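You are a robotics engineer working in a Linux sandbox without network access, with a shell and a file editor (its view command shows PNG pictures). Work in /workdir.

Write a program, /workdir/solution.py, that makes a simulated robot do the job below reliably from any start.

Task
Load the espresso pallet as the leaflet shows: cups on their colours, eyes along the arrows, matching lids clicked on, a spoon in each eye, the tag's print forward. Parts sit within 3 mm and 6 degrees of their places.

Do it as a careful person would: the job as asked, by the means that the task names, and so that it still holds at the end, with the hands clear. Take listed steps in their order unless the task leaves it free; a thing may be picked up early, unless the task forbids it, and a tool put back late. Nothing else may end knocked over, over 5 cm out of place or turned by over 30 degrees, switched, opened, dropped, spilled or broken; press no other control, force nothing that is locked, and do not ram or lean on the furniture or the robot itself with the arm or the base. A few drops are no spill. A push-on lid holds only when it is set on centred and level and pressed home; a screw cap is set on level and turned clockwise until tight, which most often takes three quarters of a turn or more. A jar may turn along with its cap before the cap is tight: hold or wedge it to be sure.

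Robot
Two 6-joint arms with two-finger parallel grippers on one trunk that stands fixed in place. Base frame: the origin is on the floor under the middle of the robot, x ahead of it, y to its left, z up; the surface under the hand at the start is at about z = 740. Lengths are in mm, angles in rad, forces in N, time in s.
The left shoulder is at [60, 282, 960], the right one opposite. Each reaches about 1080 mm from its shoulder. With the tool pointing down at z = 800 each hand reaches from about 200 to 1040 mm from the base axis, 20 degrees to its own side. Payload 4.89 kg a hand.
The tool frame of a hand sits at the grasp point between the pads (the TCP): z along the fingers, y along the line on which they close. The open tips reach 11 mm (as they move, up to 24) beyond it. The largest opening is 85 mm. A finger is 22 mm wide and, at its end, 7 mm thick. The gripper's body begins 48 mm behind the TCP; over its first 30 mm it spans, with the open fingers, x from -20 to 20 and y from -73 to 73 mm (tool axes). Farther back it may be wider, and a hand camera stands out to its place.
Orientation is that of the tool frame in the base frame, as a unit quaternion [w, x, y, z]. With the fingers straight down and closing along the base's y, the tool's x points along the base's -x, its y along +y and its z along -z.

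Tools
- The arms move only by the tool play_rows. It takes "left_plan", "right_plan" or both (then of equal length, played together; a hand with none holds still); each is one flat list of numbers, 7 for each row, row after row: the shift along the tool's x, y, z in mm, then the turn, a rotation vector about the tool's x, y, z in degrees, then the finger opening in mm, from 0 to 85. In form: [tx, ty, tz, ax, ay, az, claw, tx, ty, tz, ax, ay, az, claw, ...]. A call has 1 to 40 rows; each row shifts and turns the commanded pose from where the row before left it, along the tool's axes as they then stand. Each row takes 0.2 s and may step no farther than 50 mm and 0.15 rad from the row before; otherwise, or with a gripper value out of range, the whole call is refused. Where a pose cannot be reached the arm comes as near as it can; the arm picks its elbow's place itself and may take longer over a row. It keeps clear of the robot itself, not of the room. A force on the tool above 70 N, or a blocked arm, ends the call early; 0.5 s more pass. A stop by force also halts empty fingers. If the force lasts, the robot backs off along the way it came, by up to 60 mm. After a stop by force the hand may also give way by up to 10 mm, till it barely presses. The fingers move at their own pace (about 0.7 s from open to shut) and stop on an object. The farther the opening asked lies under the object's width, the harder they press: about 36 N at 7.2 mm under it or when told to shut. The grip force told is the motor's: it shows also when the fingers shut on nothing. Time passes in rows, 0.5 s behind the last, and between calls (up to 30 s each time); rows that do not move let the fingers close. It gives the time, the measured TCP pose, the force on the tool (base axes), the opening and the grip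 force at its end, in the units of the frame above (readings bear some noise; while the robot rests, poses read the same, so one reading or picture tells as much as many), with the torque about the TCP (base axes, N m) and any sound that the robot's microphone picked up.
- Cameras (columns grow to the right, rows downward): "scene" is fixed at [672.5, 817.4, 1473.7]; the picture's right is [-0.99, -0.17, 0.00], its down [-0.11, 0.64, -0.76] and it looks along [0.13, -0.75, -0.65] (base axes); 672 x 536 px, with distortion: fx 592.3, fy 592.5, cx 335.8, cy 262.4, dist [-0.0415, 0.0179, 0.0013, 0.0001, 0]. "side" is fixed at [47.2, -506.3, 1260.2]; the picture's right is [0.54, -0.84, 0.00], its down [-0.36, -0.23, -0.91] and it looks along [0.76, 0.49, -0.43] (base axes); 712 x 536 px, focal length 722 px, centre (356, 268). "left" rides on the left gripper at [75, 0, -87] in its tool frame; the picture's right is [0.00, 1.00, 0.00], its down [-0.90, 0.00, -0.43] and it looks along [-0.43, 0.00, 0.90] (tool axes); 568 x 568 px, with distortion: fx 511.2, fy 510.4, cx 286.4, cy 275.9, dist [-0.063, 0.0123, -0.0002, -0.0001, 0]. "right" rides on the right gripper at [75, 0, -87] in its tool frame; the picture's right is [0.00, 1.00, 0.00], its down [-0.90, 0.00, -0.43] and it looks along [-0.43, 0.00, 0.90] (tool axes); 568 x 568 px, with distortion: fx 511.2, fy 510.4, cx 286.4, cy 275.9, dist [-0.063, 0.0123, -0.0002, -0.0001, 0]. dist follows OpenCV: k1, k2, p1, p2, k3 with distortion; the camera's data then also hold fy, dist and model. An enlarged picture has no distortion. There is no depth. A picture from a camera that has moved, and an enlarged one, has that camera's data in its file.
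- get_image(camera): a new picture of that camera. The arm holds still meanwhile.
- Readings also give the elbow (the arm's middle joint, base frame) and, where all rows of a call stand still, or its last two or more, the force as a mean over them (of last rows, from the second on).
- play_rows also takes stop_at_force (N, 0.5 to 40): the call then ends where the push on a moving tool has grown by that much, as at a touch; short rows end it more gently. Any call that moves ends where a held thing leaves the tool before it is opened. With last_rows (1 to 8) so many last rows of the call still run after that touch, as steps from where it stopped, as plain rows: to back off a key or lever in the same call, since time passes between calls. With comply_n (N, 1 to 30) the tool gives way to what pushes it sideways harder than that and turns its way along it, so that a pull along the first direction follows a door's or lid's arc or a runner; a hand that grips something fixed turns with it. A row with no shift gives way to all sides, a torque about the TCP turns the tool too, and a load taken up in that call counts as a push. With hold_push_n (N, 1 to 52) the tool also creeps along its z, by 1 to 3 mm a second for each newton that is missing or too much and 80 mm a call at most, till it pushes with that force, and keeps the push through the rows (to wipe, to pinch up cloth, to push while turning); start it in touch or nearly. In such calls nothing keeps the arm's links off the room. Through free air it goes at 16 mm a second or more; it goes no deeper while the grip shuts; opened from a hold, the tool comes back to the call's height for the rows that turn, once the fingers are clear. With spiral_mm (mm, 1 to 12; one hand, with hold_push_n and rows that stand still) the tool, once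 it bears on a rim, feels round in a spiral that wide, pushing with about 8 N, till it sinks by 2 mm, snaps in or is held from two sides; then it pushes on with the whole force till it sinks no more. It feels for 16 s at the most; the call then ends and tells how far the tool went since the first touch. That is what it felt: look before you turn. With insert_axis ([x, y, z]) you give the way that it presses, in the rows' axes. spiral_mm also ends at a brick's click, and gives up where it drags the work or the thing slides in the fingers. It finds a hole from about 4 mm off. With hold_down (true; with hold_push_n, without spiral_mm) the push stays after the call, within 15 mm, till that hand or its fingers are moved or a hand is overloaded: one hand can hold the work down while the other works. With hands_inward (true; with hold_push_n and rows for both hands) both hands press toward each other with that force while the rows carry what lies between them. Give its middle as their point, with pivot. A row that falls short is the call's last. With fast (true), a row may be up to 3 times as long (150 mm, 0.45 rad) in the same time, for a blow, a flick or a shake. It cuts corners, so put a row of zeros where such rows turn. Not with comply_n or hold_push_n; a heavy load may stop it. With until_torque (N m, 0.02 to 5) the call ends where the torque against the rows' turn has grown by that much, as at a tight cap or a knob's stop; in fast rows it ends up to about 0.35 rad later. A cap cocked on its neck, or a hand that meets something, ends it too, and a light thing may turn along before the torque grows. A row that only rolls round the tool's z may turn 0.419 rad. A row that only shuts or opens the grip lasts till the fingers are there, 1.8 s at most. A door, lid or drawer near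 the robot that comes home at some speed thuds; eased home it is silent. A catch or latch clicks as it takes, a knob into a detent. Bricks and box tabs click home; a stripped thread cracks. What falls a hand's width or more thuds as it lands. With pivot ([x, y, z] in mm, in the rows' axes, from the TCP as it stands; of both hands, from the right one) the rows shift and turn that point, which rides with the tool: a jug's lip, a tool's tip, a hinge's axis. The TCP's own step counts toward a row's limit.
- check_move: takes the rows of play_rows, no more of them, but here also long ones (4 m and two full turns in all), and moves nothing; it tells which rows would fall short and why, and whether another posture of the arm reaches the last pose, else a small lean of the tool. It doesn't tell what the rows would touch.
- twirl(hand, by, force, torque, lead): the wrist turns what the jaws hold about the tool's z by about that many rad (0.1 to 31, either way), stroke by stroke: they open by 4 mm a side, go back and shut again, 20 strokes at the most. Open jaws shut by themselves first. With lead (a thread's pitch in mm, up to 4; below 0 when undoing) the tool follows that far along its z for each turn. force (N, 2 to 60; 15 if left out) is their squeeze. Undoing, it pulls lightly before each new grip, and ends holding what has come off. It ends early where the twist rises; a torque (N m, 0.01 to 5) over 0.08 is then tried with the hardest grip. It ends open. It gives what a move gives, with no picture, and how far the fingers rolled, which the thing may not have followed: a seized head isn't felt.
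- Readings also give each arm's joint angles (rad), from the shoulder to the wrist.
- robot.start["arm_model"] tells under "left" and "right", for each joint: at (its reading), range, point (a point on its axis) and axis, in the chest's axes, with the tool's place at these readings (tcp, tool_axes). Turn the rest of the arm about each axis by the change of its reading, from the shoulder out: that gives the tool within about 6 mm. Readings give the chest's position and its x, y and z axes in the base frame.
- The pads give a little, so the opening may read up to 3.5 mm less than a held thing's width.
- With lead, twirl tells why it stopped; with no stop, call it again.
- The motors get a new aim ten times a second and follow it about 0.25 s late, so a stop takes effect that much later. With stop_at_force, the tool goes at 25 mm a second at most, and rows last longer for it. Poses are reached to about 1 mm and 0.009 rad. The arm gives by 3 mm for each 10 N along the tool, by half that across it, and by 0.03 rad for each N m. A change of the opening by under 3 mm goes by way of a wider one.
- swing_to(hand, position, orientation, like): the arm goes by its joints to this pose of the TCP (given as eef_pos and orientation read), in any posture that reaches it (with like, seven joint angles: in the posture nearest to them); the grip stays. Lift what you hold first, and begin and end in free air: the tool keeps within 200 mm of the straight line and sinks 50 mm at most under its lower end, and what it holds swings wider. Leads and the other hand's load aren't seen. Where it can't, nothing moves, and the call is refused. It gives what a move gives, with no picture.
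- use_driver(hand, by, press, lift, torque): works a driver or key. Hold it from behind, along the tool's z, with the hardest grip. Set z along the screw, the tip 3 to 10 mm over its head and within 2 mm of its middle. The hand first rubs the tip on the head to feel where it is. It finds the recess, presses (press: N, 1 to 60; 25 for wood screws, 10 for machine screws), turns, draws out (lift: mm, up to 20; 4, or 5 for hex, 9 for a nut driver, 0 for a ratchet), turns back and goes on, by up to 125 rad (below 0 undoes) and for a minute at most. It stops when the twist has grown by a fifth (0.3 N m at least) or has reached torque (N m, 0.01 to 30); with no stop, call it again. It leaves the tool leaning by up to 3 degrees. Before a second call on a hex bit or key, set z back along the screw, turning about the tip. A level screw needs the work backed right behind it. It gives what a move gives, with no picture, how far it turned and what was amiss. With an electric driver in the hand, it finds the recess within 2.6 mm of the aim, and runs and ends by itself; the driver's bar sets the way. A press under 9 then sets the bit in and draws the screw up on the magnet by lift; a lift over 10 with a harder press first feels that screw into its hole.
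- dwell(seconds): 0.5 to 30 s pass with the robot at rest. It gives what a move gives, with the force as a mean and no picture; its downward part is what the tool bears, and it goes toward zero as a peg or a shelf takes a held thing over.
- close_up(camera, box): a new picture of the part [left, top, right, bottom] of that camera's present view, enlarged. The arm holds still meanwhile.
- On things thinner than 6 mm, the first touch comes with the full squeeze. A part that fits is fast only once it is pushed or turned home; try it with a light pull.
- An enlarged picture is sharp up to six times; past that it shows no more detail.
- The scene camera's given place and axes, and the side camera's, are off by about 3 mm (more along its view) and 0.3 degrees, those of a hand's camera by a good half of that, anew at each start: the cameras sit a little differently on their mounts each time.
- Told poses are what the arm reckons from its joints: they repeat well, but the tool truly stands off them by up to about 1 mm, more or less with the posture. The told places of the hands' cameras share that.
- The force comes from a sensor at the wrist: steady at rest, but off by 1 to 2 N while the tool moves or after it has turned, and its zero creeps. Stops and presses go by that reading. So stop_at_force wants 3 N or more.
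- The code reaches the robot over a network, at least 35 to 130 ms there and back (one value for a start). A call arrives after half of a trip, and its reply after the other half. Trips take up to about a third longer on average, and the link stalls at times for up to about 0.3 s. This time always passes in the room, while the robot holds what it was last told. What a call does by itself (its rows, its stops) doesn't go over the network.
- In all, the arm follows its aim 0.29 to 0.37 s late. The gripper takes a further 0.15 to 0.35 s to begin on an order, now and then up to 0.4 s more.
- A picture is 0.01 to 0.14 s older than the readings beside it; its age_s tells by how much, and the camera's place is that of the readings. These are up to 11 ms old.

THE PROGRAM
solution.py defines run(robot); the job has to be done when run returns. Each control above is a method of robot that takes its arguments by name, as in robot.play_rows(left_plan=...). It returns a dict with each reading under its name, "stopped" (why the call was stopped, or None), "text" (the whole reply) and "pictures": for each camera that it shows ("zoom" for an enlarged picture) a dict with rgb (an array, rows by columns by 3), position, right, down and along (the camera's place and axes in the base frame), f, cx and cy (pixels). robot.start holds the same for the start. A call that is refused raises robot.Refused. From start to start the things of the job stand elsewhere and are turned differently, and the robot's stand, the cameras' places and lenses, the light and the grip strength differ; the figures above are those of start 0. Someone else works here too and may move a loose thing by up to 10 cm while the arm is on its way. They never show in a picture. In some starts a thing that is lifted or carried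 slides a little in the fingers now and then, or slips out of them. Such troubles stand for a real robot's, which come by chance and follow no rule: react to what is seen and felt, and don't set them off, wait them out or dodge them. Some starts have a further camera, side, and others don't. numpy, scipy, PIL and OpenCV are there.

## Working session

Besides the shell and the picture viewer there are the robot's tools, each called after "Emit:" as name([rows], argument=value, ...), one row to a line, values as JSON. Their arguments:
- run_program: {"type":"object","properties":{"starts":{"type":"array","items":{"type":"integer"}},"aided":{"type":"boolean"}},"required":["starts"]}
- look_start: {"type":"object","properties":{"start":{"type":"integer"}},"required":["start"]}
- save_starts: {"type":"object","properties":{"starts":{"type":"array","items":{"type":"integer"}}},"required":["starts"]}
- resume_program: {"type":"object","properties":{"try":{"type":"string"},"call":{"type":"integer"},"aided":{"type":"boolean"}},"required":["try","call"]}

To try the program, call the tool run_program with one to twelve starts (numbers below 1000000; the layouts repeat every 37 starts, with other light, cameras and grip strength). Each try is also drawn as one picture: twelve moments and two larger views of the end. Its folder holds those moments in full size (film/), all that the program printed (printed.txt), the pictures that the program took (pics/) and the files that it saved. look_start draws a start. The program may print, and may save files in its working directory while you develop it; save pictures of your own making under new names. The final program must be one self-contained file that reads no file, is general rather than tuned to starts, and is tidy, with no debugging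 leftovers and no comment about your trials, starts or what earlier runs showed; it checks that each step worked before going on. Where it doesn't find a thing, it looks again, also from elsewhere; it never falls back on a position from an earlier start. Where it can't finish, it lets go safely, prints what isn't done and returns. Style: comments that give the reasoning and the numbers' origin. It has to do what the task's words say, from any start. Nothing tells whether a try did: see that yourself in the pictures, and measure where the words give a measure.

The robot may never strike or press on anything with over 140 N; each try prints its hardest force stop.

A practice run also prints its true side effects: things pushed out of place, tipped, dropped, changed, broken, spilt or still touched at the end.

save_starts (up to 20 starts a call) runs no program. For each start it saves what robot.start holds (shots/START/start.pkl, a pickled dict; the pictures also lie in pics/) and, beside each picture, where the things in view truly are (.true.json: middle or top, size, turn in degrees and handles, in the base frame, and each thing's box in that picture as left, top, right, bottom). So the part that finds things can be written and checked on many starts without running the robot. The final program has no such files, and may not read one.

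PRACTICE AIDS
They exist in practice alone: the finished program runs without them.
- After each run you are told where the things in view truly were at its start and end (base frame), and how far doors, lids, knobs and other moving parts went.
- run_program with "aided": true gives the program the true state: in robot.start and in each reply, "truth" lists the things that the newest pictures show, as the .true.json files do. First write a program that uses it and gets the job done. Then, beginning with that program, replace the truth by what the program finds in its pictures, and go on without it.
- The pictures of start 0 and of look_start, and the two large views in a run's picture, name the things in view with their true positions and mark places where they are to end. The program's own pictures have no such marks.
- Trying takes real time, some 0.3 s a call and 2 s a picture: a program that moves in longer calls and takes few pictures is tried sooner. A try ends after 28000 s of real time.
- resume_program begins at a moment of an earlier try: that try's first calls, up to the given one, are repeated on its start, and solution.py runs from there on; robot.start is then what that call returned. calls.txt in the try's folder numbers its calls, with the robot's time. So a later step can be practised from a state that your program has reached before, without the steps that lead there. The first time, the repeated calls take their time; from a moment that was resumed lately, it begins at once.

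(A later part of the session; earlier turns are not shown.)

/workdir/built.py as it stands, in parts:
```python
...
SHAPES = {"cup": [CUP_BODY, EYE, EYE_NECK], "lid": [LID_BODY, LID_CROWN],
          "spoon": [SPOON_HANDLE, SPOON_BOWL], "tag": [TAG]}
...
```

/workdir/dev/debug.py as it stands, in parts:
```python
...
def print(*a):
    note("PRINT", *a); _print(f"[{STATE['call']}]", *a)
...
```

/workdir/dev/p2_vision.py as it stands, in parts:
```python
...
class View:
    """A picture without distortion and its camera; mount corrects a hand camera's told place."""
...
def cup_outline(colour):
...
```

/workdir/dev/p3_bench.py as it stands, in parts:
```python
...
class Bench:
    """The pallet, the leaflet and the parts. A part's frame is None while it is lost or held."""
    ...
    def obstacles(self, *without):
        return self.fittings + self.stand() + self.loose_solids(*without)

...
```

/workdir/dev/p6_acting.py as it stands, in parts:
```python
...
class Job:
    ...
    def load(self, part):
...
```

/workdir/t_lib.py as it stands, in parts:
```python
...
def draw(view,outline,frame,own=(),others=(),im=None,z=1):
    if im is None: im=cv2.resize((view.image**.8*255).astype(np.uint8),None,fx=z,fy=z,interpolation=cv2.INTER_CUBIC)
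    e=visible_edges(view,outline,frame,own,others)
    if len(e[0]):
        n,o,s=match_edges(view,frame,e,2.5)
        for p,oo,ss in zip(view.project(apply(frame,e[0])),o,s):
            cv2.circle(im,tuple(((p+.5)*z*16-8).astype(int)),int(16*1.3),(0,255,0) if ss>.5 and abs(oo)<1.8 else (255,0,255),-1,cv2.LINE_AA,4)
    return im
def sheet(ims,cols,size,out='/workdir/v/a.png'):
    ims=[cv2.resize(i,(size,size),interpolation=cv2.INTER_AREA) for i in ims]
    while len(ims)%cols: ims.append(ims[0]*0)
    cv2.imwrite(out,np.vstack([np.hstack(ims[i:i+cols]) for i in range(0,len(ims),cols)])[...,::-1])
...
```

```bash
cd /workdir && cat t_lib.py t_p.py; ls runs runs/008_start22; grep -v "   play" runs/008_start22/log.txt | cut -c1-170 | head -150
```

```text
import glob,pickle,json,os,sys
src=''.join(open(f).read() for f in sorted(glob.glob('/workdir/dev/p[0-9]_*.py')))
open('/workdir/built.py','w').write(src)
from built import *
np.set_printoptions(precision=1,suppress=True,linewidth=160)
def loadd(run,name,mount=None):
    d=pickle.load(open(f'/workdir/runs/{run}/{name}.pkl','rb')); return View(list(d['pictures'].values())[0],d.get('w',85),mount),d
def draw(view,outline,frame,own=(),others=(),im=None,z=1):
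    if im is None: im=cv2.resize((view.image**.8*255).astype(np.uint8),None,fx=z,fy=z,interpolation=cv2.INTER_CUBIC)
    e=visible_edges(view,outline,frame,own,others)
    if len(e[0]):
        n,o,s=match_edges(view,frame,e,2.5)
        for p,oo,ss in zip(view.project(apply(frame,e[0])),o,s):
            cv2.circle(im,tuple(((p+.5)*z*16-8).astype(int)),int(16*1.3),(0,255,0) if ss>.5 and abs(oo)<1.8 else (255,0,255),-1,cv2.LINE_AA,4)
    return im
def sheet(ims,cols,size,out='/workdir/v/a.png'):
    ims=[cv2.resize(i,(size,size),interpolation=cv2.INTER_AREA) for i in ims]
    while len(ims)%cols: ims.append(ims[0]*0)
    cv2.imwrite(out,np.vstack([np.hstack(ims[i:i+cols]) for i in range(0,len(ims),cols)])[...,::-1])
RUNS=[os.path.basename(r) for r in sorted(glob.glob('/workdir/runs/007_*'))]
from t_lib import *
import time
def truth(s):
    th={}
    for c in ['scene','right','left','side']:
        try: j=json.load(open(f'shots/{s}/pics/000_{c}.true.json'))
        except: continue
        for t in j['things']: th[(t['name'],tuple(t['centre']))]=t
    return list(th.values())
def bench_of(s,rng):
    th=truth(s); tag=[t for t in th if t['name']=='batch tag'][0]
    b=Bench(shift(tag['centre'][0]+115,tag['centre'][1]-220,768))
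    b.leaflet=b.pallet@shift(205,0,-28)
    cs=list(RINGS); rng.shuffle(cs)
    for c,t in zip(cs,[t for t in th if t['name']=='espresso cup']):
        if t['tilt']<20: f=pose(t['centre'])@turn(Z,t['yaw'])@shift(-9,0,-31)
        elif t['tilt']<70: f=pose(t['centre'])@turn(Z,t['yaw'])@turn(Y,57)@shift(-9,0,-31)
        else: f=pose(t['centre'])@turn(Z,rng.uniform(0,360))@turn(Y,83)@turn(Z,rng.choice([-68,68]))@shift(-9,0,-31)
        b.cups[c].frame=b.set_down('cup',f)
    rng.shuffle(cs)
    for c,t in zip(cs,[t for t in th if t['name']=='espresso lid']):
        f=pose(t['centre']); r=np.array(t['centre'])-b.pallet[:3,3]
        if t['tilt']:
            o=np.array([np.sign(r[0]+15)*(abs(r[0]+15)>140),np.sign(r[1])*(abs(r[1])>335),0.])
            if not o.any(): o=np.array([np.sign(r[0]),0,0.])
            f=f@turn(np.cross(Z,o),t['tilt'])
        b.lids[c].frame=b.set_down('lid',f@shift(0,0,-7))
    return b
if __name__=='__main__':
  rng=np.random.default_rng(int(sys.argv[1]))
  for s in range(37):
    b=bench_of(s,rng); t0=time.time(); out=[]
    for c,sp in zip(RINGS,b.spoons): sp.colour=c
    order=[b.cups['blue'],b.cups['orange'],b.lids['blue'],b.lids['orange'],b.cups['red'],b.cups['yellow'],b.lids['red'],b.lids['yellow']]+b.spoons+[b.tag]
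    for p in order:
        goals=b.goals(p); o=''
        rel=[raised(g,17) for g in goals] if p.kind=='spoon' else goals
        for k in range(5):
            m=plan_move(p.kind,p.frame,rel,b.stops(p),b.floors,b.obstacles(p))
            if m is None: o+='FAIL'; break
            hand,grip,end,final=m
            o+=f"{hand[0]}{int(round(180-tilt(end@grip.tool)))}"
            load=as_balls(apply(inv(grip.tool),skin(p.kind)))
            w=route(SIDES[hand],raised(p.frame@grip.tool,HOVER),raised(end@grip.tool,HOVER),grip.width,load,b.obstacles(p)+b.floors,812)
            if w is None: o+='NOROUTE'
            p.frame=end
            if final: break
        p.frame=goals[0]; out.append(o)
    print(s,b.pallet[:2,3],' '.join(out),round(time.time()-t0,1))
runs:
003_start0
004_start0
005_start0
006_start0
007_start12
007_start16
007_start20
007_start3
007_start36
007_start43
007_start51
007_start7
007_start9
008_start22

runs/008_start22:
calls.txt
film
film.png
log.txt
pics
printed.txt
solution.py
views.pkl
[  0   0.0] mounts [array([-1.1, -0.4, -2.8]), array([-0.8,  0.6, -2.4])]
[  9  16.3] pallet [813.2  16.3 768. ] h0.2 T0.0 leaflet [1021.3    5.5  740. ] h16.4 T0.0
[ 20  43.9] found blue cup [778.2 211.7 748. ] h-0.0 T0.0
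[ 20  43.9] found orange cup [868.6 289.1 748. ] h0.0 T0.0
[ 20  43.9] found red cup [768.3 339.5 748. ] h0.0 T0.0
[ 20  43.9] found yellow cup [881.  197.2 748. ] h-0.0 T0.0
[ 20  43.9] found blue lid [ 934.1 -299.9  746.3] h0.6 T12.2
[ 20  43.9] found orange lid [ 833.9 -283.3  748. ] h-0.0 T0.0
[ 20  43.9] found red lid [655.1 -23.7 746.5] h-0.0 T12.5
[ 20  43.9] found yellow lid [ 694.5 -341.3  744.7] h0.1 T8.4
[ 23  55.9] track blue cup True [775.3 208.3 748. ] h156.8 T0.0 eye share 0.74 | err [-2.   0.8  0. ] yaw -0.2 trueT 0 misfit 
[ 23  55.9] PLAN blue cup left final [868.1  61.5 768. ] h90.2 T0.0 lean 10/10 cost 0
[ 25  59.4] track blue cup True [775.8 208.1 748. ] h156.8 T0.0 eye share 0.62 | err [-1.4  0.6  0. ] yaw -0.2 trueT 0 misfit 
[ 31  70.6] hold blue cup moved [ 0.9  0.4 -1.2] [-1.4  1.3 -4. ] share 0.79 | err [-1.6  1.9  1.1] yaw 0.4 trueT 1
[ 31  70.6] goal blue cup [869.7  61.4 768. ] h90.3 T0.0 shift [ 1.6 -0.1 -0. ] 
[ 37  79.5] track blue cup True [869.9  59.1 768. ] h90.4 T0.0 eye share 0.81 | err [-1.2  1.1  0. ] yaw 0.4 trueT 0 misfit [3.  0.2]
[ 37  79.5] PLAN blue cup left final [868.1  61.5 768. ] h90.2 T0.0 lean 10/10 cost 0
[ 39  82.0] track blue cup True [869.7  59.1 768. ] h90.4 T0.0 eye share 0.82 | err [-1.4  1.1  0. ] yaw 0.4 trueT 0 misfit [2.9 0.2]
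[ 45  90.9] hold blue cup moved [ 1.1  0.5 -1.2] [-1.   1.6 -0.5] share 0.80 | err [-1.4  1.3  1.1] yaw 0.1 trueT 1
[ 45  90.9] goal blue cup [869.7  61.2 768. ] h90.3 T0.0 shift [ 1.6 -0.4 -0. ] 
[ 51  99.3] track blue cup True [869.1  59.4 768. ] h90.2 T0.0 eye share 0.81 | err [-0.9  0.4  0. ] yaw 0.2 trueT 0 misfit [2.4 0. ]
[ 53 104.1] track orange cup True [864.8 285.2 748. ] h-67.9 T0.0 eye share 0.75 | err [-1.8 -0.1  0. ] yaw 1.1 trueT 0 misfit 
[ 53 104.1] PLAN orange cup left final [868.4 -28.5 768. ] h-89.8 T0.0 lean 10/10 cost 0
[ 55 107.9] track orange cup True [865.6 285.2 748. ] h-68.1 T0.0 eye share 0.70 | err [-1.  -0.1  0. ] yaw 0.9 trueT 0 misfit 
[ 61 118.9] hold orange cup moved [ 0.7  0.1 -1. ] [0.3 1.4 0.2] share 0.73 | err [-1.7  1.2  0.7] yaw -0.0 trueT 0
[ 61 118.9] goal orange cup [870.3 -28.6 768. ] h-89.7 T0.0 shift [ 1.9 -0.2  0. ] 
[ 67 127.6] track orange cup True [870.5 -29.8 768. ] h-87.4 T0.0 eye share 0.65 | err [-1.1  0.3 -0. ] yaw -0.4 trueT 0 misfit [2.4 2.4]
[ 67 127.6] PLAN blue lid right final [869.1  59.4 822. ] h60.2 T0.0 lean 4/16 cost 0
[ 70 139.8] track blue lid True [ 934.4 -300.3  746.2] h0.6 T11.9  share 0.39 | err [-0.3 -0.   0. ] yaw 132.6 trueT 12 misfit 
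[ 76 150.8] hold blue lid moved [ 0.8  0.1 -0.1] [ 0.  -1.4 -0. ] share 0.85 | err [ 1.2  0.8 -0.6] yaw 132.8 trueT 0
[ 76 150.8] goal blue lid [870.2  59.7 822. ] h60.2 T0.0 shift [1.  0.3 0. ] | err [0.2 0.7 0. ] yaw 0.2 trueT 0
[ 86 164.2] track blue lid True [871.5  59.5 821.2] h60.2 T0.2  share 0.76 | err [ 0.5  0.6 -0.8] yaw 132.2 trueT 0 misfit [1.5 0.2]
[ 86 164.2] PLAN orange lid right final [870.5 -29.8 822. ] h17.6 T0.0 lean 8/8 cost 0
[ 88 168.2] track orange lid True [ 833.5 -283.5  748. ] h-0.0 T0.0  share 0.74 | err [0.5 0.5 0. ] yaw -150.0 trueT 0 misfit 
[ 94 178.5] hold orange lid moved [-0.5  0.1 -0.1] [ 0.4 -1.5 -0.1] share 0.86 | err [ 1.4  1.3 -0.8] yaw -149.7 trueT 0
[ 94 178.5] goal orange lid [871.2 -29.7 822. ] h17.6 T0.0 shift [0.7 0.  0. ] | err [-0.4  0.3  0. ] yaw -0.4 trueT 0
[100 186.5] PRINT orange lid: it didn't click
[102 187.8] hold orange lid moved [-0.8 -0.  -1. ] [-1.7 -1.6  0.2] share 0.86 | err [ 1.1  1.2 -0. ] yaw -148.8 trueT 2
[102 187.8] goal orange lid [872.  -30.6 822. ] h17.6 T0.0 shift [ 0.8 -0.8  0. ] | err [0.4 0.4 0. ] yaw 0.6 trueT 0
[108 196.2] PRINT orange lid: it didn't click
[110 197.7] hold orange lid moved [ 0.1  0.  -0.1] [-0.1  0.   0. ] share 0.84 | err [1.1 1.2 0.1] yaw -148.7 trueT 1
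[110 197.7] goal orange lid [871.6 -30.2 822. ] h32.6 T0.0 shift [-0.4  0.3  0. ] | err [-0.  -0.2  0. ] yaw 0.6 trueT 0
[119 208.9] track orange lid True [871.9 -30.7 821.1] h32.6 T0.3  share 0.73 | err [ 0.8  1.3 -0.9] yaw -147.4 trueT 0 misfit [1.1 0.3]
[122 219.1] track red cup True [765.3 335.1 748. ] h26.2 T0.0 eye share 0.75 | err [-1.6  0.   0. ] yaw 0.2 trueT 0 misfit 
[122 219.1] PLAN red cup left final [778.1  61.2 768. ] h90.2 T0.0 lean 0/0 cost 0
[124 220.9] track red cup True [765.8 334.9 748. ] h26.3 T0.0 eye share 0.79 | err [-1.2 -0.1  0. ] yaw 0.3 trueT 0 misfit 
[130 233.1] hold red cup moved [ 0.5 -0.1 -1.9] [0.6 1.8 0.2] share 0.62 | err [-1.7 -0.4  0.6] yaw -0.1 trueT 1
[130 233.1] goal red cup [778.8  59.8 768. ] h90.1 T0.0 shift [ 0.7 -1.3 -0. ] 
[136 241.5] track red cup True [778.5  60.2 768. ] h88.1 T0.0 eye share 0.74 | err [-1.2  0.2  0. ] yaw 0.1 trueT 0 misfit [1.1 2.2]
[138 246.6] track yellow cup True [877.1 194.2 748. ] h-93.6 T0.0 eye share 0.68 | err [-1.5  0.3  0. ] yaw 0.4 trueT 0 misfit 
[138 246.6] PLAN yellow cup left final [778.4 -28.8 768. ] h-89.8 T0.0 lean 0/0 cost 0
[140 251.0] track yellow cup True [877.7 194.5 748. ] h-93.9 T0.0 eye share 0.69 | err [-1.   0.5  0. ] yaw 0.1 trueT 0 misfit 
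[146 262.2] hold yellow cup moved [ 0.5  0.9 -1.5] [-1.3  0.5 -0.3] share 0.71 | err [-1.5  0.7  0.7] yaw -0.0 trueT 1
[146 262.2] goal yellow cup [778.5 -29.4 768. ] h-89.8 T0.0 shift [ 0.1 -0.6 -0. ] 
[152 270.4] track yellow cup True [778.5 -29.3 768. ] h-87.4 T0.0 eye share 0.74 | err [-1.1 -0.3  0. ] yaw 0.6 trueT 0 misfit [0.5 2.3]
[152 270.4] PLAN red lid left final [778.5  60.2 822. ] h-1.9 T0.0 lean 5/8 cost 0
[154 275.1] track red lid True [653.4 -24.6 747. ] h0.1 T9.3  share 0.53 | err [-0.7  0.3 -0.1] yaw -26.9 trueT 13 misfit 
[160 285.1] hold red lid moved [-2.9 -0.   1.6] [ 0.5 -3.9  0.1] share 0.63 | err [-0.5  0.4 -1.3] yaw -26.1 trueT 4
[160 285.1] goal red lid [778.4  60.6 822. ] h-1.9 T0.0 shift [-0.   0.4  0. ] | err [-1.3  0.6  0. ] yaw 0.1 trueT 0
[170 297.4] track red lid True [779.3  60.3 819.7] h-1.9 T0.9  share 0.72 | err [-0.6  0.2 -2.3] yaw -26.9 trueT 0 misfit [2.5 0.9]
[170 297.4] PLAN yellow lid right final [778.5 -29.3 822. ] h47.6 T0.0 lean 8/0 cost 0
[173 306.7] track yellow lid True [ 694.5 -341.7  744.6] h-0.1 T8.3  share 0.49 | err [ 0.4  0.3 -0.5] yaw -48.1 trueT 9 misfit 
[179 317.6] hold yellow lid moved [-0.1  0.1  0.2] [0.4 0.8 0. ] share 0.68 | err [ 1.1  0.2 -2.2] yaw -48.8 trueT 3
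[179 317.6] goal yellow lid [779.3 -29.5 822. ] h47.6 T0.0 shift [ 0.8 -0.2  0. ] | err [-0.3 -0.5  0. ] yaw 0.6 trueT 0
[185 325.5] PRINT yellow lid: it didn't click
[187 326.7] hold yellow lid moved [ 0.4  0.1 -3.5] [-1.1 -1.   0. ] share 0.78 | err [ 0.4  0.2 -0.1] yaw -48.8 trueT 1
[187 326.7] goal yellow lid [779.7 -29.8 822. ] h47.6 T0.0 shift [ 0.5 -0.3  0. ] | err [0.1 0.2 0. ] yaw -0.4 trueT 0
[193 335.1] PRINT yellow lid: it didn't click
[195 337.8] hold yellow lid moved [ 0.  -0.1 -0. ] [ 0.  -0.6  0. ] share 0.80 | err [0.4 0.3 0.4] yaw -48.7 trueT 1
[195 337.8] goal yellow lid [780.4 -30.9 822. ] h77.6 T0.0 shift [ 0.7 -1.1  0. ] | err [-0.2  0.1  0. ] yaw -0.4 trueT 0
[201 346.1] PRINT yellow lid: it didn't click
[203 347.3] hold yellow lid moved [-0.4 -0.3 -0.6] [ 0.6  1.8 -0. ] share 0.65 | err [ 0.5  1.3 -2.2] yaw -48.7 trueT 5
[203 347.3] goal yellow lid [780.5 -29.6 822. ] h77.6 T0.0 shift [0.  1.3 0. ] | err [-0.1  0.4  0. ] yaw -0.4 trueT 0
[213 359.8] track yellow lid True [779.9 -29.4 821.8] h77.6 T0.9  share 0.70 | err [-0.1  0.5 -0.2] yaw -48.4 trueT 0 misfit [0.7 0.9]
[213 359.8] PLAN blue spoon left final [870.1  97.8 791. ] h-179.8 T0.0 lean 5/5 cost 0.0
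[217 376.0] track blue spoon True [ 714.7 -114.6  751.9] h-0.4 T0.5  share 0.41 | err [-0.1  0.1 -0.1] yaw -0.4 trueT 0 misfit 
[223 389.5] hold blue spoon moved [-0.4 -0.1  0. ] [-0.4 -0.4  0. ] share 1.00 | err [ 0.1 -0.5 -0.3] yaw -0.1 trueT 0
[223 389.5] goal blue spoon [865.8  96.6 791. ] h-178.9 T0.0 shift [-4.3 -1.1  0. ] | err [-4.7  0.5  0. ] yaw 1.1 trueT 0
[225 390.7] hold blue spoon moved [-0.2  0.2  0.1] [ 0.4 -0.1 -0. ] share 0.98 | err [ 0.3 -0.1  0.3] yaw -0.1 trueT 1
[225 390.7] goal blue spoon [866.1  96.5 791. ] h179.6 T0.0 shift [ 0.3 -0.2 -0. ] | err [-5.1  0.4  0. ] yaw -0.4 trueT 0
[229 395.1] hold blue spoon moved [-0.2  0.1  0.1] [-0.1  0.1  0. ] share 0.98 | err [ 0.4  0.1 -0.3] yaw -0.5 trueT 1
[229 395.1] goal blue spoon [866.1  96.7 791. ] h179.4 T0.0 shift [-0.1  0.2 -0. ] | err [-5.2  0.6  0. ] yaw -0.6 trueT 0
[233 399.4] hold blue spoon moved [-0.1 -0.1  0.1] [-0.   0.2 -0. ] share 0.89 | err [ 0.4  0.4 -0.3] yaw -0.5 trueT 1
[233 399.4] goal blue spoon [866.3  96.6 791. ] h179.4 T0.0 shift [ 0.2 -0.1  0. ] | err [-5.   0.5  0. ] yaw -0.6 trueT 0
[237 404.0] hold blue spoon moved [-0.2  0.1  0.1] [-0.   0.2  0. ] share 0.97 | err [ 1.4  0.6 -0.4] yaw -0.5 trueT 1
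[237 404.0] goal blue spoon [866.2  96.7 791. ] h179.7 T0.0 shift [-0.1  0.1 -0. ] | err [-4.9  0.6  0. ] yaw -0.3 trueT 0
[239 407.4] PRINT blue spoon: it doesn't go into its slot
[241 408.6] hold blue spoon moved [ 0.5 -0.1  0.2] [0.2 1.7 0. ] share 0.96 | err [ 0.6  0.4 -0.5] yaw -0.5 trueT 0
[241 408.6] goal blue spoon [865.6  96.5 791. ] h179.7 T0.0 shift [-0.6 -0.3  0. ] | err [-5.5  0.4  0. ] yaw -0.3 trueT 0
[243 409.9] hold blue spoon moved [-0.7  0.  -0.1] [-0.1 -1.3 -0. ] share 0.96 | err [ 1.6  0.5 -0.8] yaw -0.5 trueT 2
[243 409.9] goal blue spoon [865.8  96.6 791. ] h179.5 T0.0 shift [0.2 0.1 0. ] | err [-5.4  0.5  0. ] yaw -0.5 trueT 0
[247 414.3] hold blue spoon moved [-0.1  0.   0.1] [-0.   0.1 -0. ] share 0.97 | err [ 1.5 -0.1 -0.6] yaw -0.5 trueT 0
[247 414.3] goal blue spoon [865.9  96.7 791. ] h179.6 T0.0 shift [ 0.1  0.1 -0. ] | err [-5.3  0.6  0. ] yaw -0.4 trueT 0
[251 418.9] hold blue spoon moved [-0.  -0.   0.1] [ 0.   0.1 -0. ] share 0.97 | err [ 1.6  0.3 -0.7] yaw -0.5 trueT 0
[251 418.9] goal blue spoon [866.1  96.7 791. ] h179.5 T0.0 shift [ 0.2 -0.  -0. ] | err [-5.1  0.6  0. ] yaw -0.5 trueT 0
[255 423.5] hold blue spoon moved [-0.1  0.1  0.1] [-0.1  0.1  0. ] share 0.98 | err [ 1.6  0.3 -0.6] yaw -0.5 trueT 1
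[255 423.5] goal blue spoon [865.9  96.7 791. ] h179.6 T0.0 shift [-0.3  0.1 -0. ] | err [-5.3  0.6  0. ] yaw -0.4 trueT 0
[257 427.2] PRINT blue spoon: it doesn't go into its slot
[259 428.3] hold blue spoon moved [ 0.5 -0.1  0.3] [ 0.   1.7 -0. ] share 0.98 | err [ 1.5 -0.3 -1.5] yaw -0.5 trueT 1
[259 428.3] goal blue spoon [865.8  96.6 791. ] h179.6 T0.0 shift [-0.1 -0.1 -0. ] | err [-5.5  0.5  0. ] yaw -0.4 trueT 0
[261 429.6] hold blue spoon moved [-0.7  0.1 -0.1] [ 0.  -1.5 -0. ] share 0.98 | err [ 1.8 -0.2 -0.7] yaw -0.5 trueT 2
[261 429.6] goal blue spoon [865.9  96.6 791. ] h179.7 T0.0 shift [ 0.1  0.  -0. ] | err [-5.3  0.5  0. ] yaw -0.3 trueT 0
[265 434.3] hold blue spoon moved [-0.1  0.   0.1] [-0.   0.2  0. ] share 0.98 | err [ 2.2 -0.1 -1.1] yaw -0.5 trueT 1
[265 434.3] goal blue spoon [865.9  96.6 791. ] h179.5 T0.0 shift [ 0. -0. -0.] | err [-5.4  0.5  0. ] yaw -0.5 trueT 0
[269 439.1] hold blue spoon moved [-0.  -0.1  0.1] [ 0.1  0.  -0. ] share 0.96 | err [ 2.   0.5 -1.1] yaw -0.5 trueT 1
[269 439.1] goal blue spoon [865.8  96.9 791. ] h179.7 T0.0 shift [-0.1  0.2 -0. ] | err [-5.4  0.8  0. ] yaw -0.3 trueT 0
[273 444.0] hold blue spoon moved [-0.1  0.1  0.1] [-0.1  0.1  0. ] share 1.00 | err [ 2.2  0.  -1.4] yaw -0.5 trueT 1
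[273 444.0] goal blue spoon [865.8  96.8 791. ] h179.7 T0.0 shift [ 0. -0.  0.] | err [-5.4  0.7  0. ] yaw -0.3 trueT 0
[275 447.6] PRINT blue spoon: it doesn't go into its slot
[277 448.7] hold blue spoon moved [-0.3 -0.1  0.1] [-0.  0.  0.] share 0.98 | err [ 2.5 -0.3 -1.3] yaw -0.5 trueT 1
[277 448.7] goal blue spoon [866.1  97.  791. ] h179.2 T0.0 shift [ 0.3  0.2 -0. ] | err [-5.3  0.9  0. ] yaw -0.8 trueT 0
[279 450.0] hold blue spoon moved [0.1 0.1 0.1] [0.1 0.3 0. ] share 0.95 | err [ 2.5 -0.2 -1.7] yaw -0.0 trueT 1
[279 450.0] goal blue spoon [865.9  97.1 791. ] h179.6 T0.0 shift [-0.2  0.1 -0. ] | err [-5.4  1.   0. ] yaw -0.4 trueT 0
[283 454.8] hold blue spoon moved [-0.  0.  0.] [-0.  0.  0.] share 0.98 | err [ 2.4  0.5 -1.4] yaw -0.5 trueT 1
[283 454.8] goal blue spoon [866.1  96.7 791. ] h179.6 T0.0 shift [ 0.2 -0.4  0. ] | err [-5.1  0.6  0. ] yaw -0.4 trueT 0
[287 459.6] hold blue spoon moved [-0. -0.  0.] [ 0.1  0.  -0. ] share 0.98 | err [ 2.4  0.2 -1. ] yaw -0.5 trueT 1
[287 459.6] goal blue spoon [866.   96.4 791. ] h179.6 T0.0 shift [-0.  -0.2 -0. ] | err [-5.2  0.3  0. ] yaw -0.4 trueT 0
[291 464.4] hold blue spoon moved [-0.   0.   0.1] [ 0.  0. -0.] share 0.99 | err [ 2.5  0.2 -1.5] yaw -0.5 trueT 1
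[291 464.4] goal blue spoon [865.9  96.5 791. ] h179.8 T0.0 shift [-0.2  0.1 -0. ] | err [-5.2  0.4  0. ] yaw -0.2 trueT 0
[293 468.2] PRINT blue spoon: it doesn't go into its slot
[295 469.3] hold blue spoon moved [-0.2 -0.2  0.1] [-0.1 -0.   0. ] share 1.00 | err [ 2.5 -0.2 -1.3] yaw -0.5 trueT 1
[295 469.3] goal blue spoon [865.9  96.5 791. ] h179.5 T0.0 shift [ 0. -0. -0.] | err [-5.4  0.4  0. ] yaw -0.5 trueT 0
[297 470.6] hold blue spoon moved [0.  0.2 0. ] [0.2 0.  0. ] share 0.99 | err [ 3.   0.1 -1.1] yaw -0.5 trueT 1
[297 470.6] goal blue spoon [866.   96.7 791. ] h179.7 T0.0 shift [0.2 0.2 0. ] | err [-5.1  0.6  0. ] yaw -0.3 trueT 0
[301 475.4] hold blue spoon moved [-0.  0.  0.] [-0.1 -0.  -0. ] share 0.98 | err [ 2.9  0.7 -1.8] yaw -0.5 trueT 1
[301 475.4] goal blue spoon [866.2  96.7 791. ] h179.7 T0.0 shift [ 0.1 -0.  -0. ] | err [-5.   0.6  0. ] yaw -0.3 trueT 0
[305 480.3] hold blue spoon moved [-0.1 -0.   0.1] [ 0.1  0.2 -0. ] share 0.98 | err [ 2.9  0.4 -2. ] yaw 0.5 trueT 1
[305 480.3] goal blue spoon [866.1  96.6 791. ] h179.8 T0.0 shift [-0.1 -0.1 -0. ] | err [-5.1  0.5  0. ] yaw -0.2 trueT 0
[309 485.2] hold blue spoon moved [-0.  -0.   0.1] [-0.1 -0.   0. ] share 0.98 | err [ 3.   0.4 -1.8] yaw -0.5 trueT 1
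[309 485.2] goal blue spoon [866.   96.4 791. ] h179.8 T0.0 shift [-0.  -0.2 -0. ] | err [-5.   0.3  0. ] yaw -0.2 trueT 0
[311 488.9] PRINT blue spoon: it doesn't go into its slot
[313 490.0] hold blue spoon moved [-0.2 -0.   0.1] [-0.   0.1  0. ] share 1.00 | err [ 3.   0.4 -1.3] yaw -0.5 trueT 1
[313 490.0] goal blue spoon [865.9  97.1 791. ] h179.7 T0.0 shift [-0.1  0.6 -0. ] | err [-5.3  1.  -0. ] yaw -0.3 trueT 0
[315 491.3] hold blue spoon moved [0.1 0.1 0. ] [0. 0. 0.] share 0.98 | err [ 2.2 -0.3 -1.7] yaw -0.5 trueT 2
[315 491.3] goal blue spoon [866.2  96.9 791. ] h179.7 T0.0 shift [ 0.3 -0.2  0. ] | err [-5.   0.8 -0. ] yaw -0.3 trueT 0
[319 496.2] hold blue spoon moved [-0.  0.  0.] [-0.  -0.1 -0. ] share 0.96 | err [ 3.2  0.4 -2.1] yaw -0.5 trueT 2
[319 496.2] goal blue spoon [865.9  96.7 791. ] h179.7 T0.0 shift [-0.3 -0.2 -0. ] | err [-5.3  0.6 -0. ] yaw -0.3 trueT 0
[323 501.3] hold blue spoon moved [-0. -0.  0.] [ 0.1  0.  -0. ] share 0.99 | err [ 3.1 -0.2 -1.2] yaw 0.4 trueT 2
[323 501.3] goal blue spoon [866.7  96.8 791. ] h179.7 T0.0 shift [0.8 0.1 0. ] | err [-4.5  0.7 -0. ] yaw -0.3 trueT 0
[327 506.3] hold blue spoon moved [ 0. -0.  0.] [-0.1 -0.  -0. ] share 0.98 | err [ 3.2  0.3 -1.8] yaw -0.6 trueT 2
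[327 506.3] goal blue spoon [866.2  96.7 791. ] h179.9 T0.0 shift [-0.5 -0.1 -0. ] | err [-4.8  0.6 -0. ] yaw 0.9 trueT 0
[329 509.9] PRINT blue spoon: it doesn't go into its slot
[331 511.0] hold blue spoon moved [-0.2 -0.1  0.1] [0.1 0.1 0. ] share 1.00 | err [ 3.3  0.6 -1.9] yaw -0.1 trueT 2
[331 511.0] goal blue spoon [866.2  96.6 791. ] h179.6 T0.0 shift [-0.  -0.1  0. ] | err [-5.1  0.5 -0. ] yaw 0.6 trueT 0
[333 512.3] hold blue spoon moved [0.1 0.1 0. ] [-0.1  0.   0. ] share 0.97 | err [ 3.3 -0.3 -2.2] yaw 0.4 trueT 2
[333 512.3] goal blue spoon [866.   96.7 791. ] h179.4 T0.0 shift [-0.2  0.1  0. ] | err [-5.3  0.6 -0. ] yaw 0.4 trueT 0
[337 517.6] hold blue spoon moved [ 0.  0. -0.] [-0.1 -0.1 -0. ] share 0.97 | err [ 3.2 -0.3 -1.9] yaw -0.5 trueT 2
[337 517.6] goal blue spoon [866.3  96.7 791. ] h179.5 T0.0 shift [ 0.3  0.1 -0. ] | err [-4.9  0.6 -0. ] yaw 0.5 trueT 0
[341 522.4] hold blue spoon moved [-0.  -0.   0.1] [0. 0. 0.] share 0.98 | err [ 2.7  0.5 -2. ] yaw -0.5 trueT 2
[341 522.4] goal blue spoon [866.4  96.5 791. ] h179.4 T0.0 shift [ 0.1 -0.2 -0. ] | err [-4.9  0.4 -0. ] yaw 0.4 trueT 0
```

```bash
cd /workdir && export OMP_NUM_THREADS=1 OPENBLAS_NUM_THREADS=1 && cat > t_v.py <<'EOF'
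from t_lib import *
from PIL import Image
def views(run):
    return {v['call']:v for v in pickle.load(open(f'/workdir/runs/{run}/views.pkl','rb'))}
def picture(run,call):
    f=[p for p in glob.glob(f'/workdir/runs/{run}/pics/{call:03d}_*.png')]
    z=[p for p in f if 'zoom' in p]
    f=(z or f)[0]
    j=json.load(open(f[:-4]+'.json'))
    j['rgb']=np.array(Image.open(f).convert('RGB'))
    return j
def getview(run,call,V=None):
    V=V or views(run); v=V[call]
    return View(picture(run,call),v['opening'],v['mount']),v
def benchof(v):
    b=Bench(v['bench']['pallet']); b.leaflet=v['bench']['leaflet']
    for p in b.parts: vars(p).update(v['bench']['parts'][str(p)])
    return b
EOF
ls runs/008_start22/pics | head -8; cat runs/008_start22/pics/225_zoom.json | head -50; python - <<'EOF'
from t_v import *
run='008_start22'; V=views(run); print(list(V)[:60])
ims=[]
for c in (223,225):
    view,v=getview(run,c,V); b=benchof(v)
    cup=b.cups['blue']; 
    im=draw(view,cup_outline('blue'),cup.frame,SHAPES['cup'],b.obstacles(cup),z=1.5)
    im=draw(view,eye_outline,cup.frame,SHAPES['cup'],b.obstacles(cup),im=im,z=1.5)
    ims.append(im)
sheet(ims,2,850)
EOF
```

```text
000_left.json
000_left.png
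000_right.json
000_right.png
000_scene.json
000_scene.png
000_side.json
000_side.png
[3, 5, 7, 9, 11, 13, 16, 18, 20, 23, 25, 31, 37, 39, 45, 51, 53, 55, 61, 67, 70, 76, 86, 88, 94, 102, 110, 119, 122, 124, 130, 136, 138, 140, 146, 152, 154, 160, 170, 173, 179, 187, 195, 203, 213, 217, 223, 225, 229, 233, 237, 241, 243, 247, 251, 255, 259, 261, 265, 269]cat: runs/008_start22/pics/225_zoom.json: No such file or directory
Traceback (most recent call last):
  File "<stdin>", line 5, in <module>
  File "/workdir/t_v.py", line 14, in getview
    return View(picture(run,call),v['opening'],v['mount']),v
                ~~~~~~~^^^^^^^^^^
  File "/workdir/t_v.py", line 8, in picture
    f=(z or f)[0]
      ~~~~~~~~^^^
IndexError: list index out of range
```

View /workdir/v/a.png

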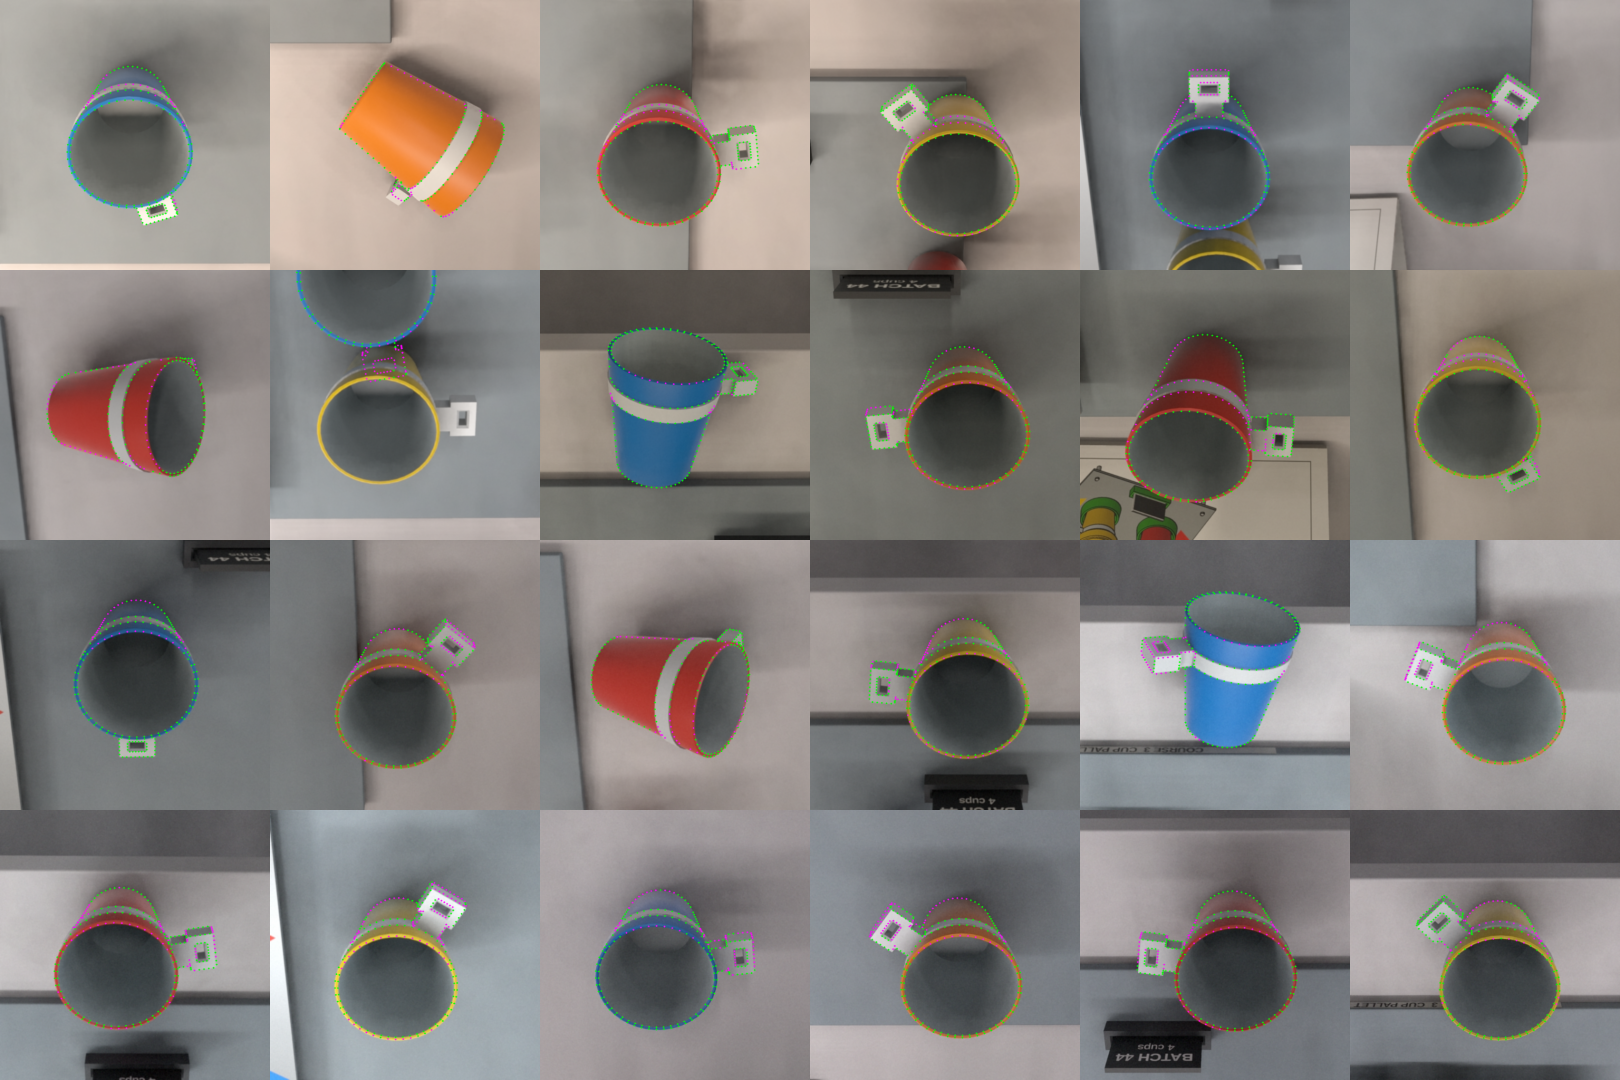

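```bash
cd /workdir && ls runs/008_start22/pics | tr '\n' ' ' | cut -c1-1500; echo; ls runs/008_start22/pics | wc -l; head -12 runs/008_start22/calls.txt | cut -c1-200; grep -n "^22[0-9]" runs/008_start22/calls.txt | cut -c1-150
```

```text
000_left.json 000_left.png 000_right.json 000_right.png 000_scene.json 000_scene.png 000_side.json 000_side.png 004_left.json 004_left.png 006_left.json 006_left.png 009_left.json 009_left.png 011_left.json 011_left.png 014_left.json 014_left.png 017_left.json 017_left.png 021_right.json 021_right.png 024_right.json 024_right.png 027_right.json 027_right.png 031_left.json 031_left.png 034_left.json 034_left.png 041_left.json 041_left.png 049_left.json 049_left.png 051_left.json 051_left.png 059_left.json 059_left.png 066_left.json 066_left.png 069_left.json 069_left.png 071_left.json 071_left.png 079_left.json 079_left.png 086_left.json 086_left.png 090_right.json 090_right.png 097_right.json 097_right.png 109_right.json 109_right.png 111_right.json 111_right.png 119_right.json 119_right.png 127_right.json 127_right.png 136_right.json 136_right.png 146_right.json 146_right.png 150_left.json 150_left.png 152_left.json 152_left.png 159_left.json 159_left.png 166_left.json 166_left.png 168_left.json 168_left.png 170_left.json 170_left.png 177_left.json 177_left.png 184_left.json 184_left.png 186_left.json 186_left.png 193_left.json 193_left.png 203_left.json 203_left.png 207_right.json 207_right.png 213_right.json 213_right.png 222_right.json 222_right.png 231_right.json 231_right.png 239_right.json 239_right.png 250_right.json 250_right.png 255_left.json 255_left.png 261_left.json 261_left.png 263_zoom.json 263_zoom.png 268_zoom.json 268_zoom.png 272_zoom.json 272_zoom.png 276_

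220
1 3.2 s play_rows
2 5.9 s play_rows
3 6.0 s get_image
4 8.9 s play_rows
5 9.0 s get_image
6 11.7 s play_rows
7 11.7 s get_image
8 16.3 s play_rows
9 16.3 s get_image
10 20.1 s play_rows
11 20.1 s get_image
12 25.8 s play_rows
220:220 381.6 s play_rows
221:221 382.9 s play_rows
222:222 389.5 s play_rows
223:223 389.6 s get_image
224:224 390.7 s play_rows
225:225 390.8 s close_up
226:226 391.8 s play_rows
227:227 394.0 s play_rows
228:228 395.1 s play_rows
229:229 395.1 s close_up
```

```bash
cd /workdir && export OMP_NUM_THREADS=1 OPENBLAS_NUM_THREADS=1 && cat > t_v.py <<'EOF'
from t_lib import *
from PIL import Image
def views(run):
    vs=pickle.load(open(f'/workdir/runs/{run}/views.pkl','rb'))
    fs=sorted([p for p in glob.glob(f'/workdir/runs/{run}/pics/*.png') if not os.path.basename(p).startswith('000')],key=lambda p:int(os.path.basename(p).split('_')[0]))
    for v,f in zip(vs,fs[-len(vs):] if len(fs)>=len(vs) else fs): v['file']=f
    return {v['call']:v for v in vs}
def picture(f):
    j=json.load(open(f[:-4]+'.json'))
    j['rgb']=np.array(Image.open(f).convert('RGB'))
    return j
def getview(V,call):
    v=V[call]
    return View(picture(v['file']),v['opening'],v['mount']),v
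def benchof(v):
    b=Bench(v['bench']['pallet']); b.leaflet=v['bench']['leaflet']
    for p in b.parts: vars(p).update(v['bench']['parts'][str(p)])
    return b
EOF
cat runs/008_start22/pics/263_zoom.json | tr -d '\n ' | cut -c1-600; echo; python - <<'EOF'
from t_v import *
run='008_start22'; V=views(run); print(len(V),V[223]['file'])
ims=[]
for c in (223,225):
    view,v=getview(V,c); b=benchof(v)
    cup=b.cups['blue']; 
    im=draw(view,cup_outline('blue'),cup.frame,SHAPES['cup'],b.obstacles(cup),z=1.5)
    im=draw(view,eye_outline,cup.frame,SHAPES['cup'],b.obstacles(cup),im=im,z=1.5)
    ims.append(im)
sheet(ims,2,850)
EOF
```

```text
{"position":[783.1,95.6,978.1],"right":[-0.0156,0.9998,-0.0088],"down":[0.8666,0.0179,0.4987],"along":[0.4988,0.0001,-0.8667],"f":1060.4,"cx":283.7,"cy":305.8,"age_s":0.028}

106 /workdir/runs/008_start22/pics/261_left.png
```

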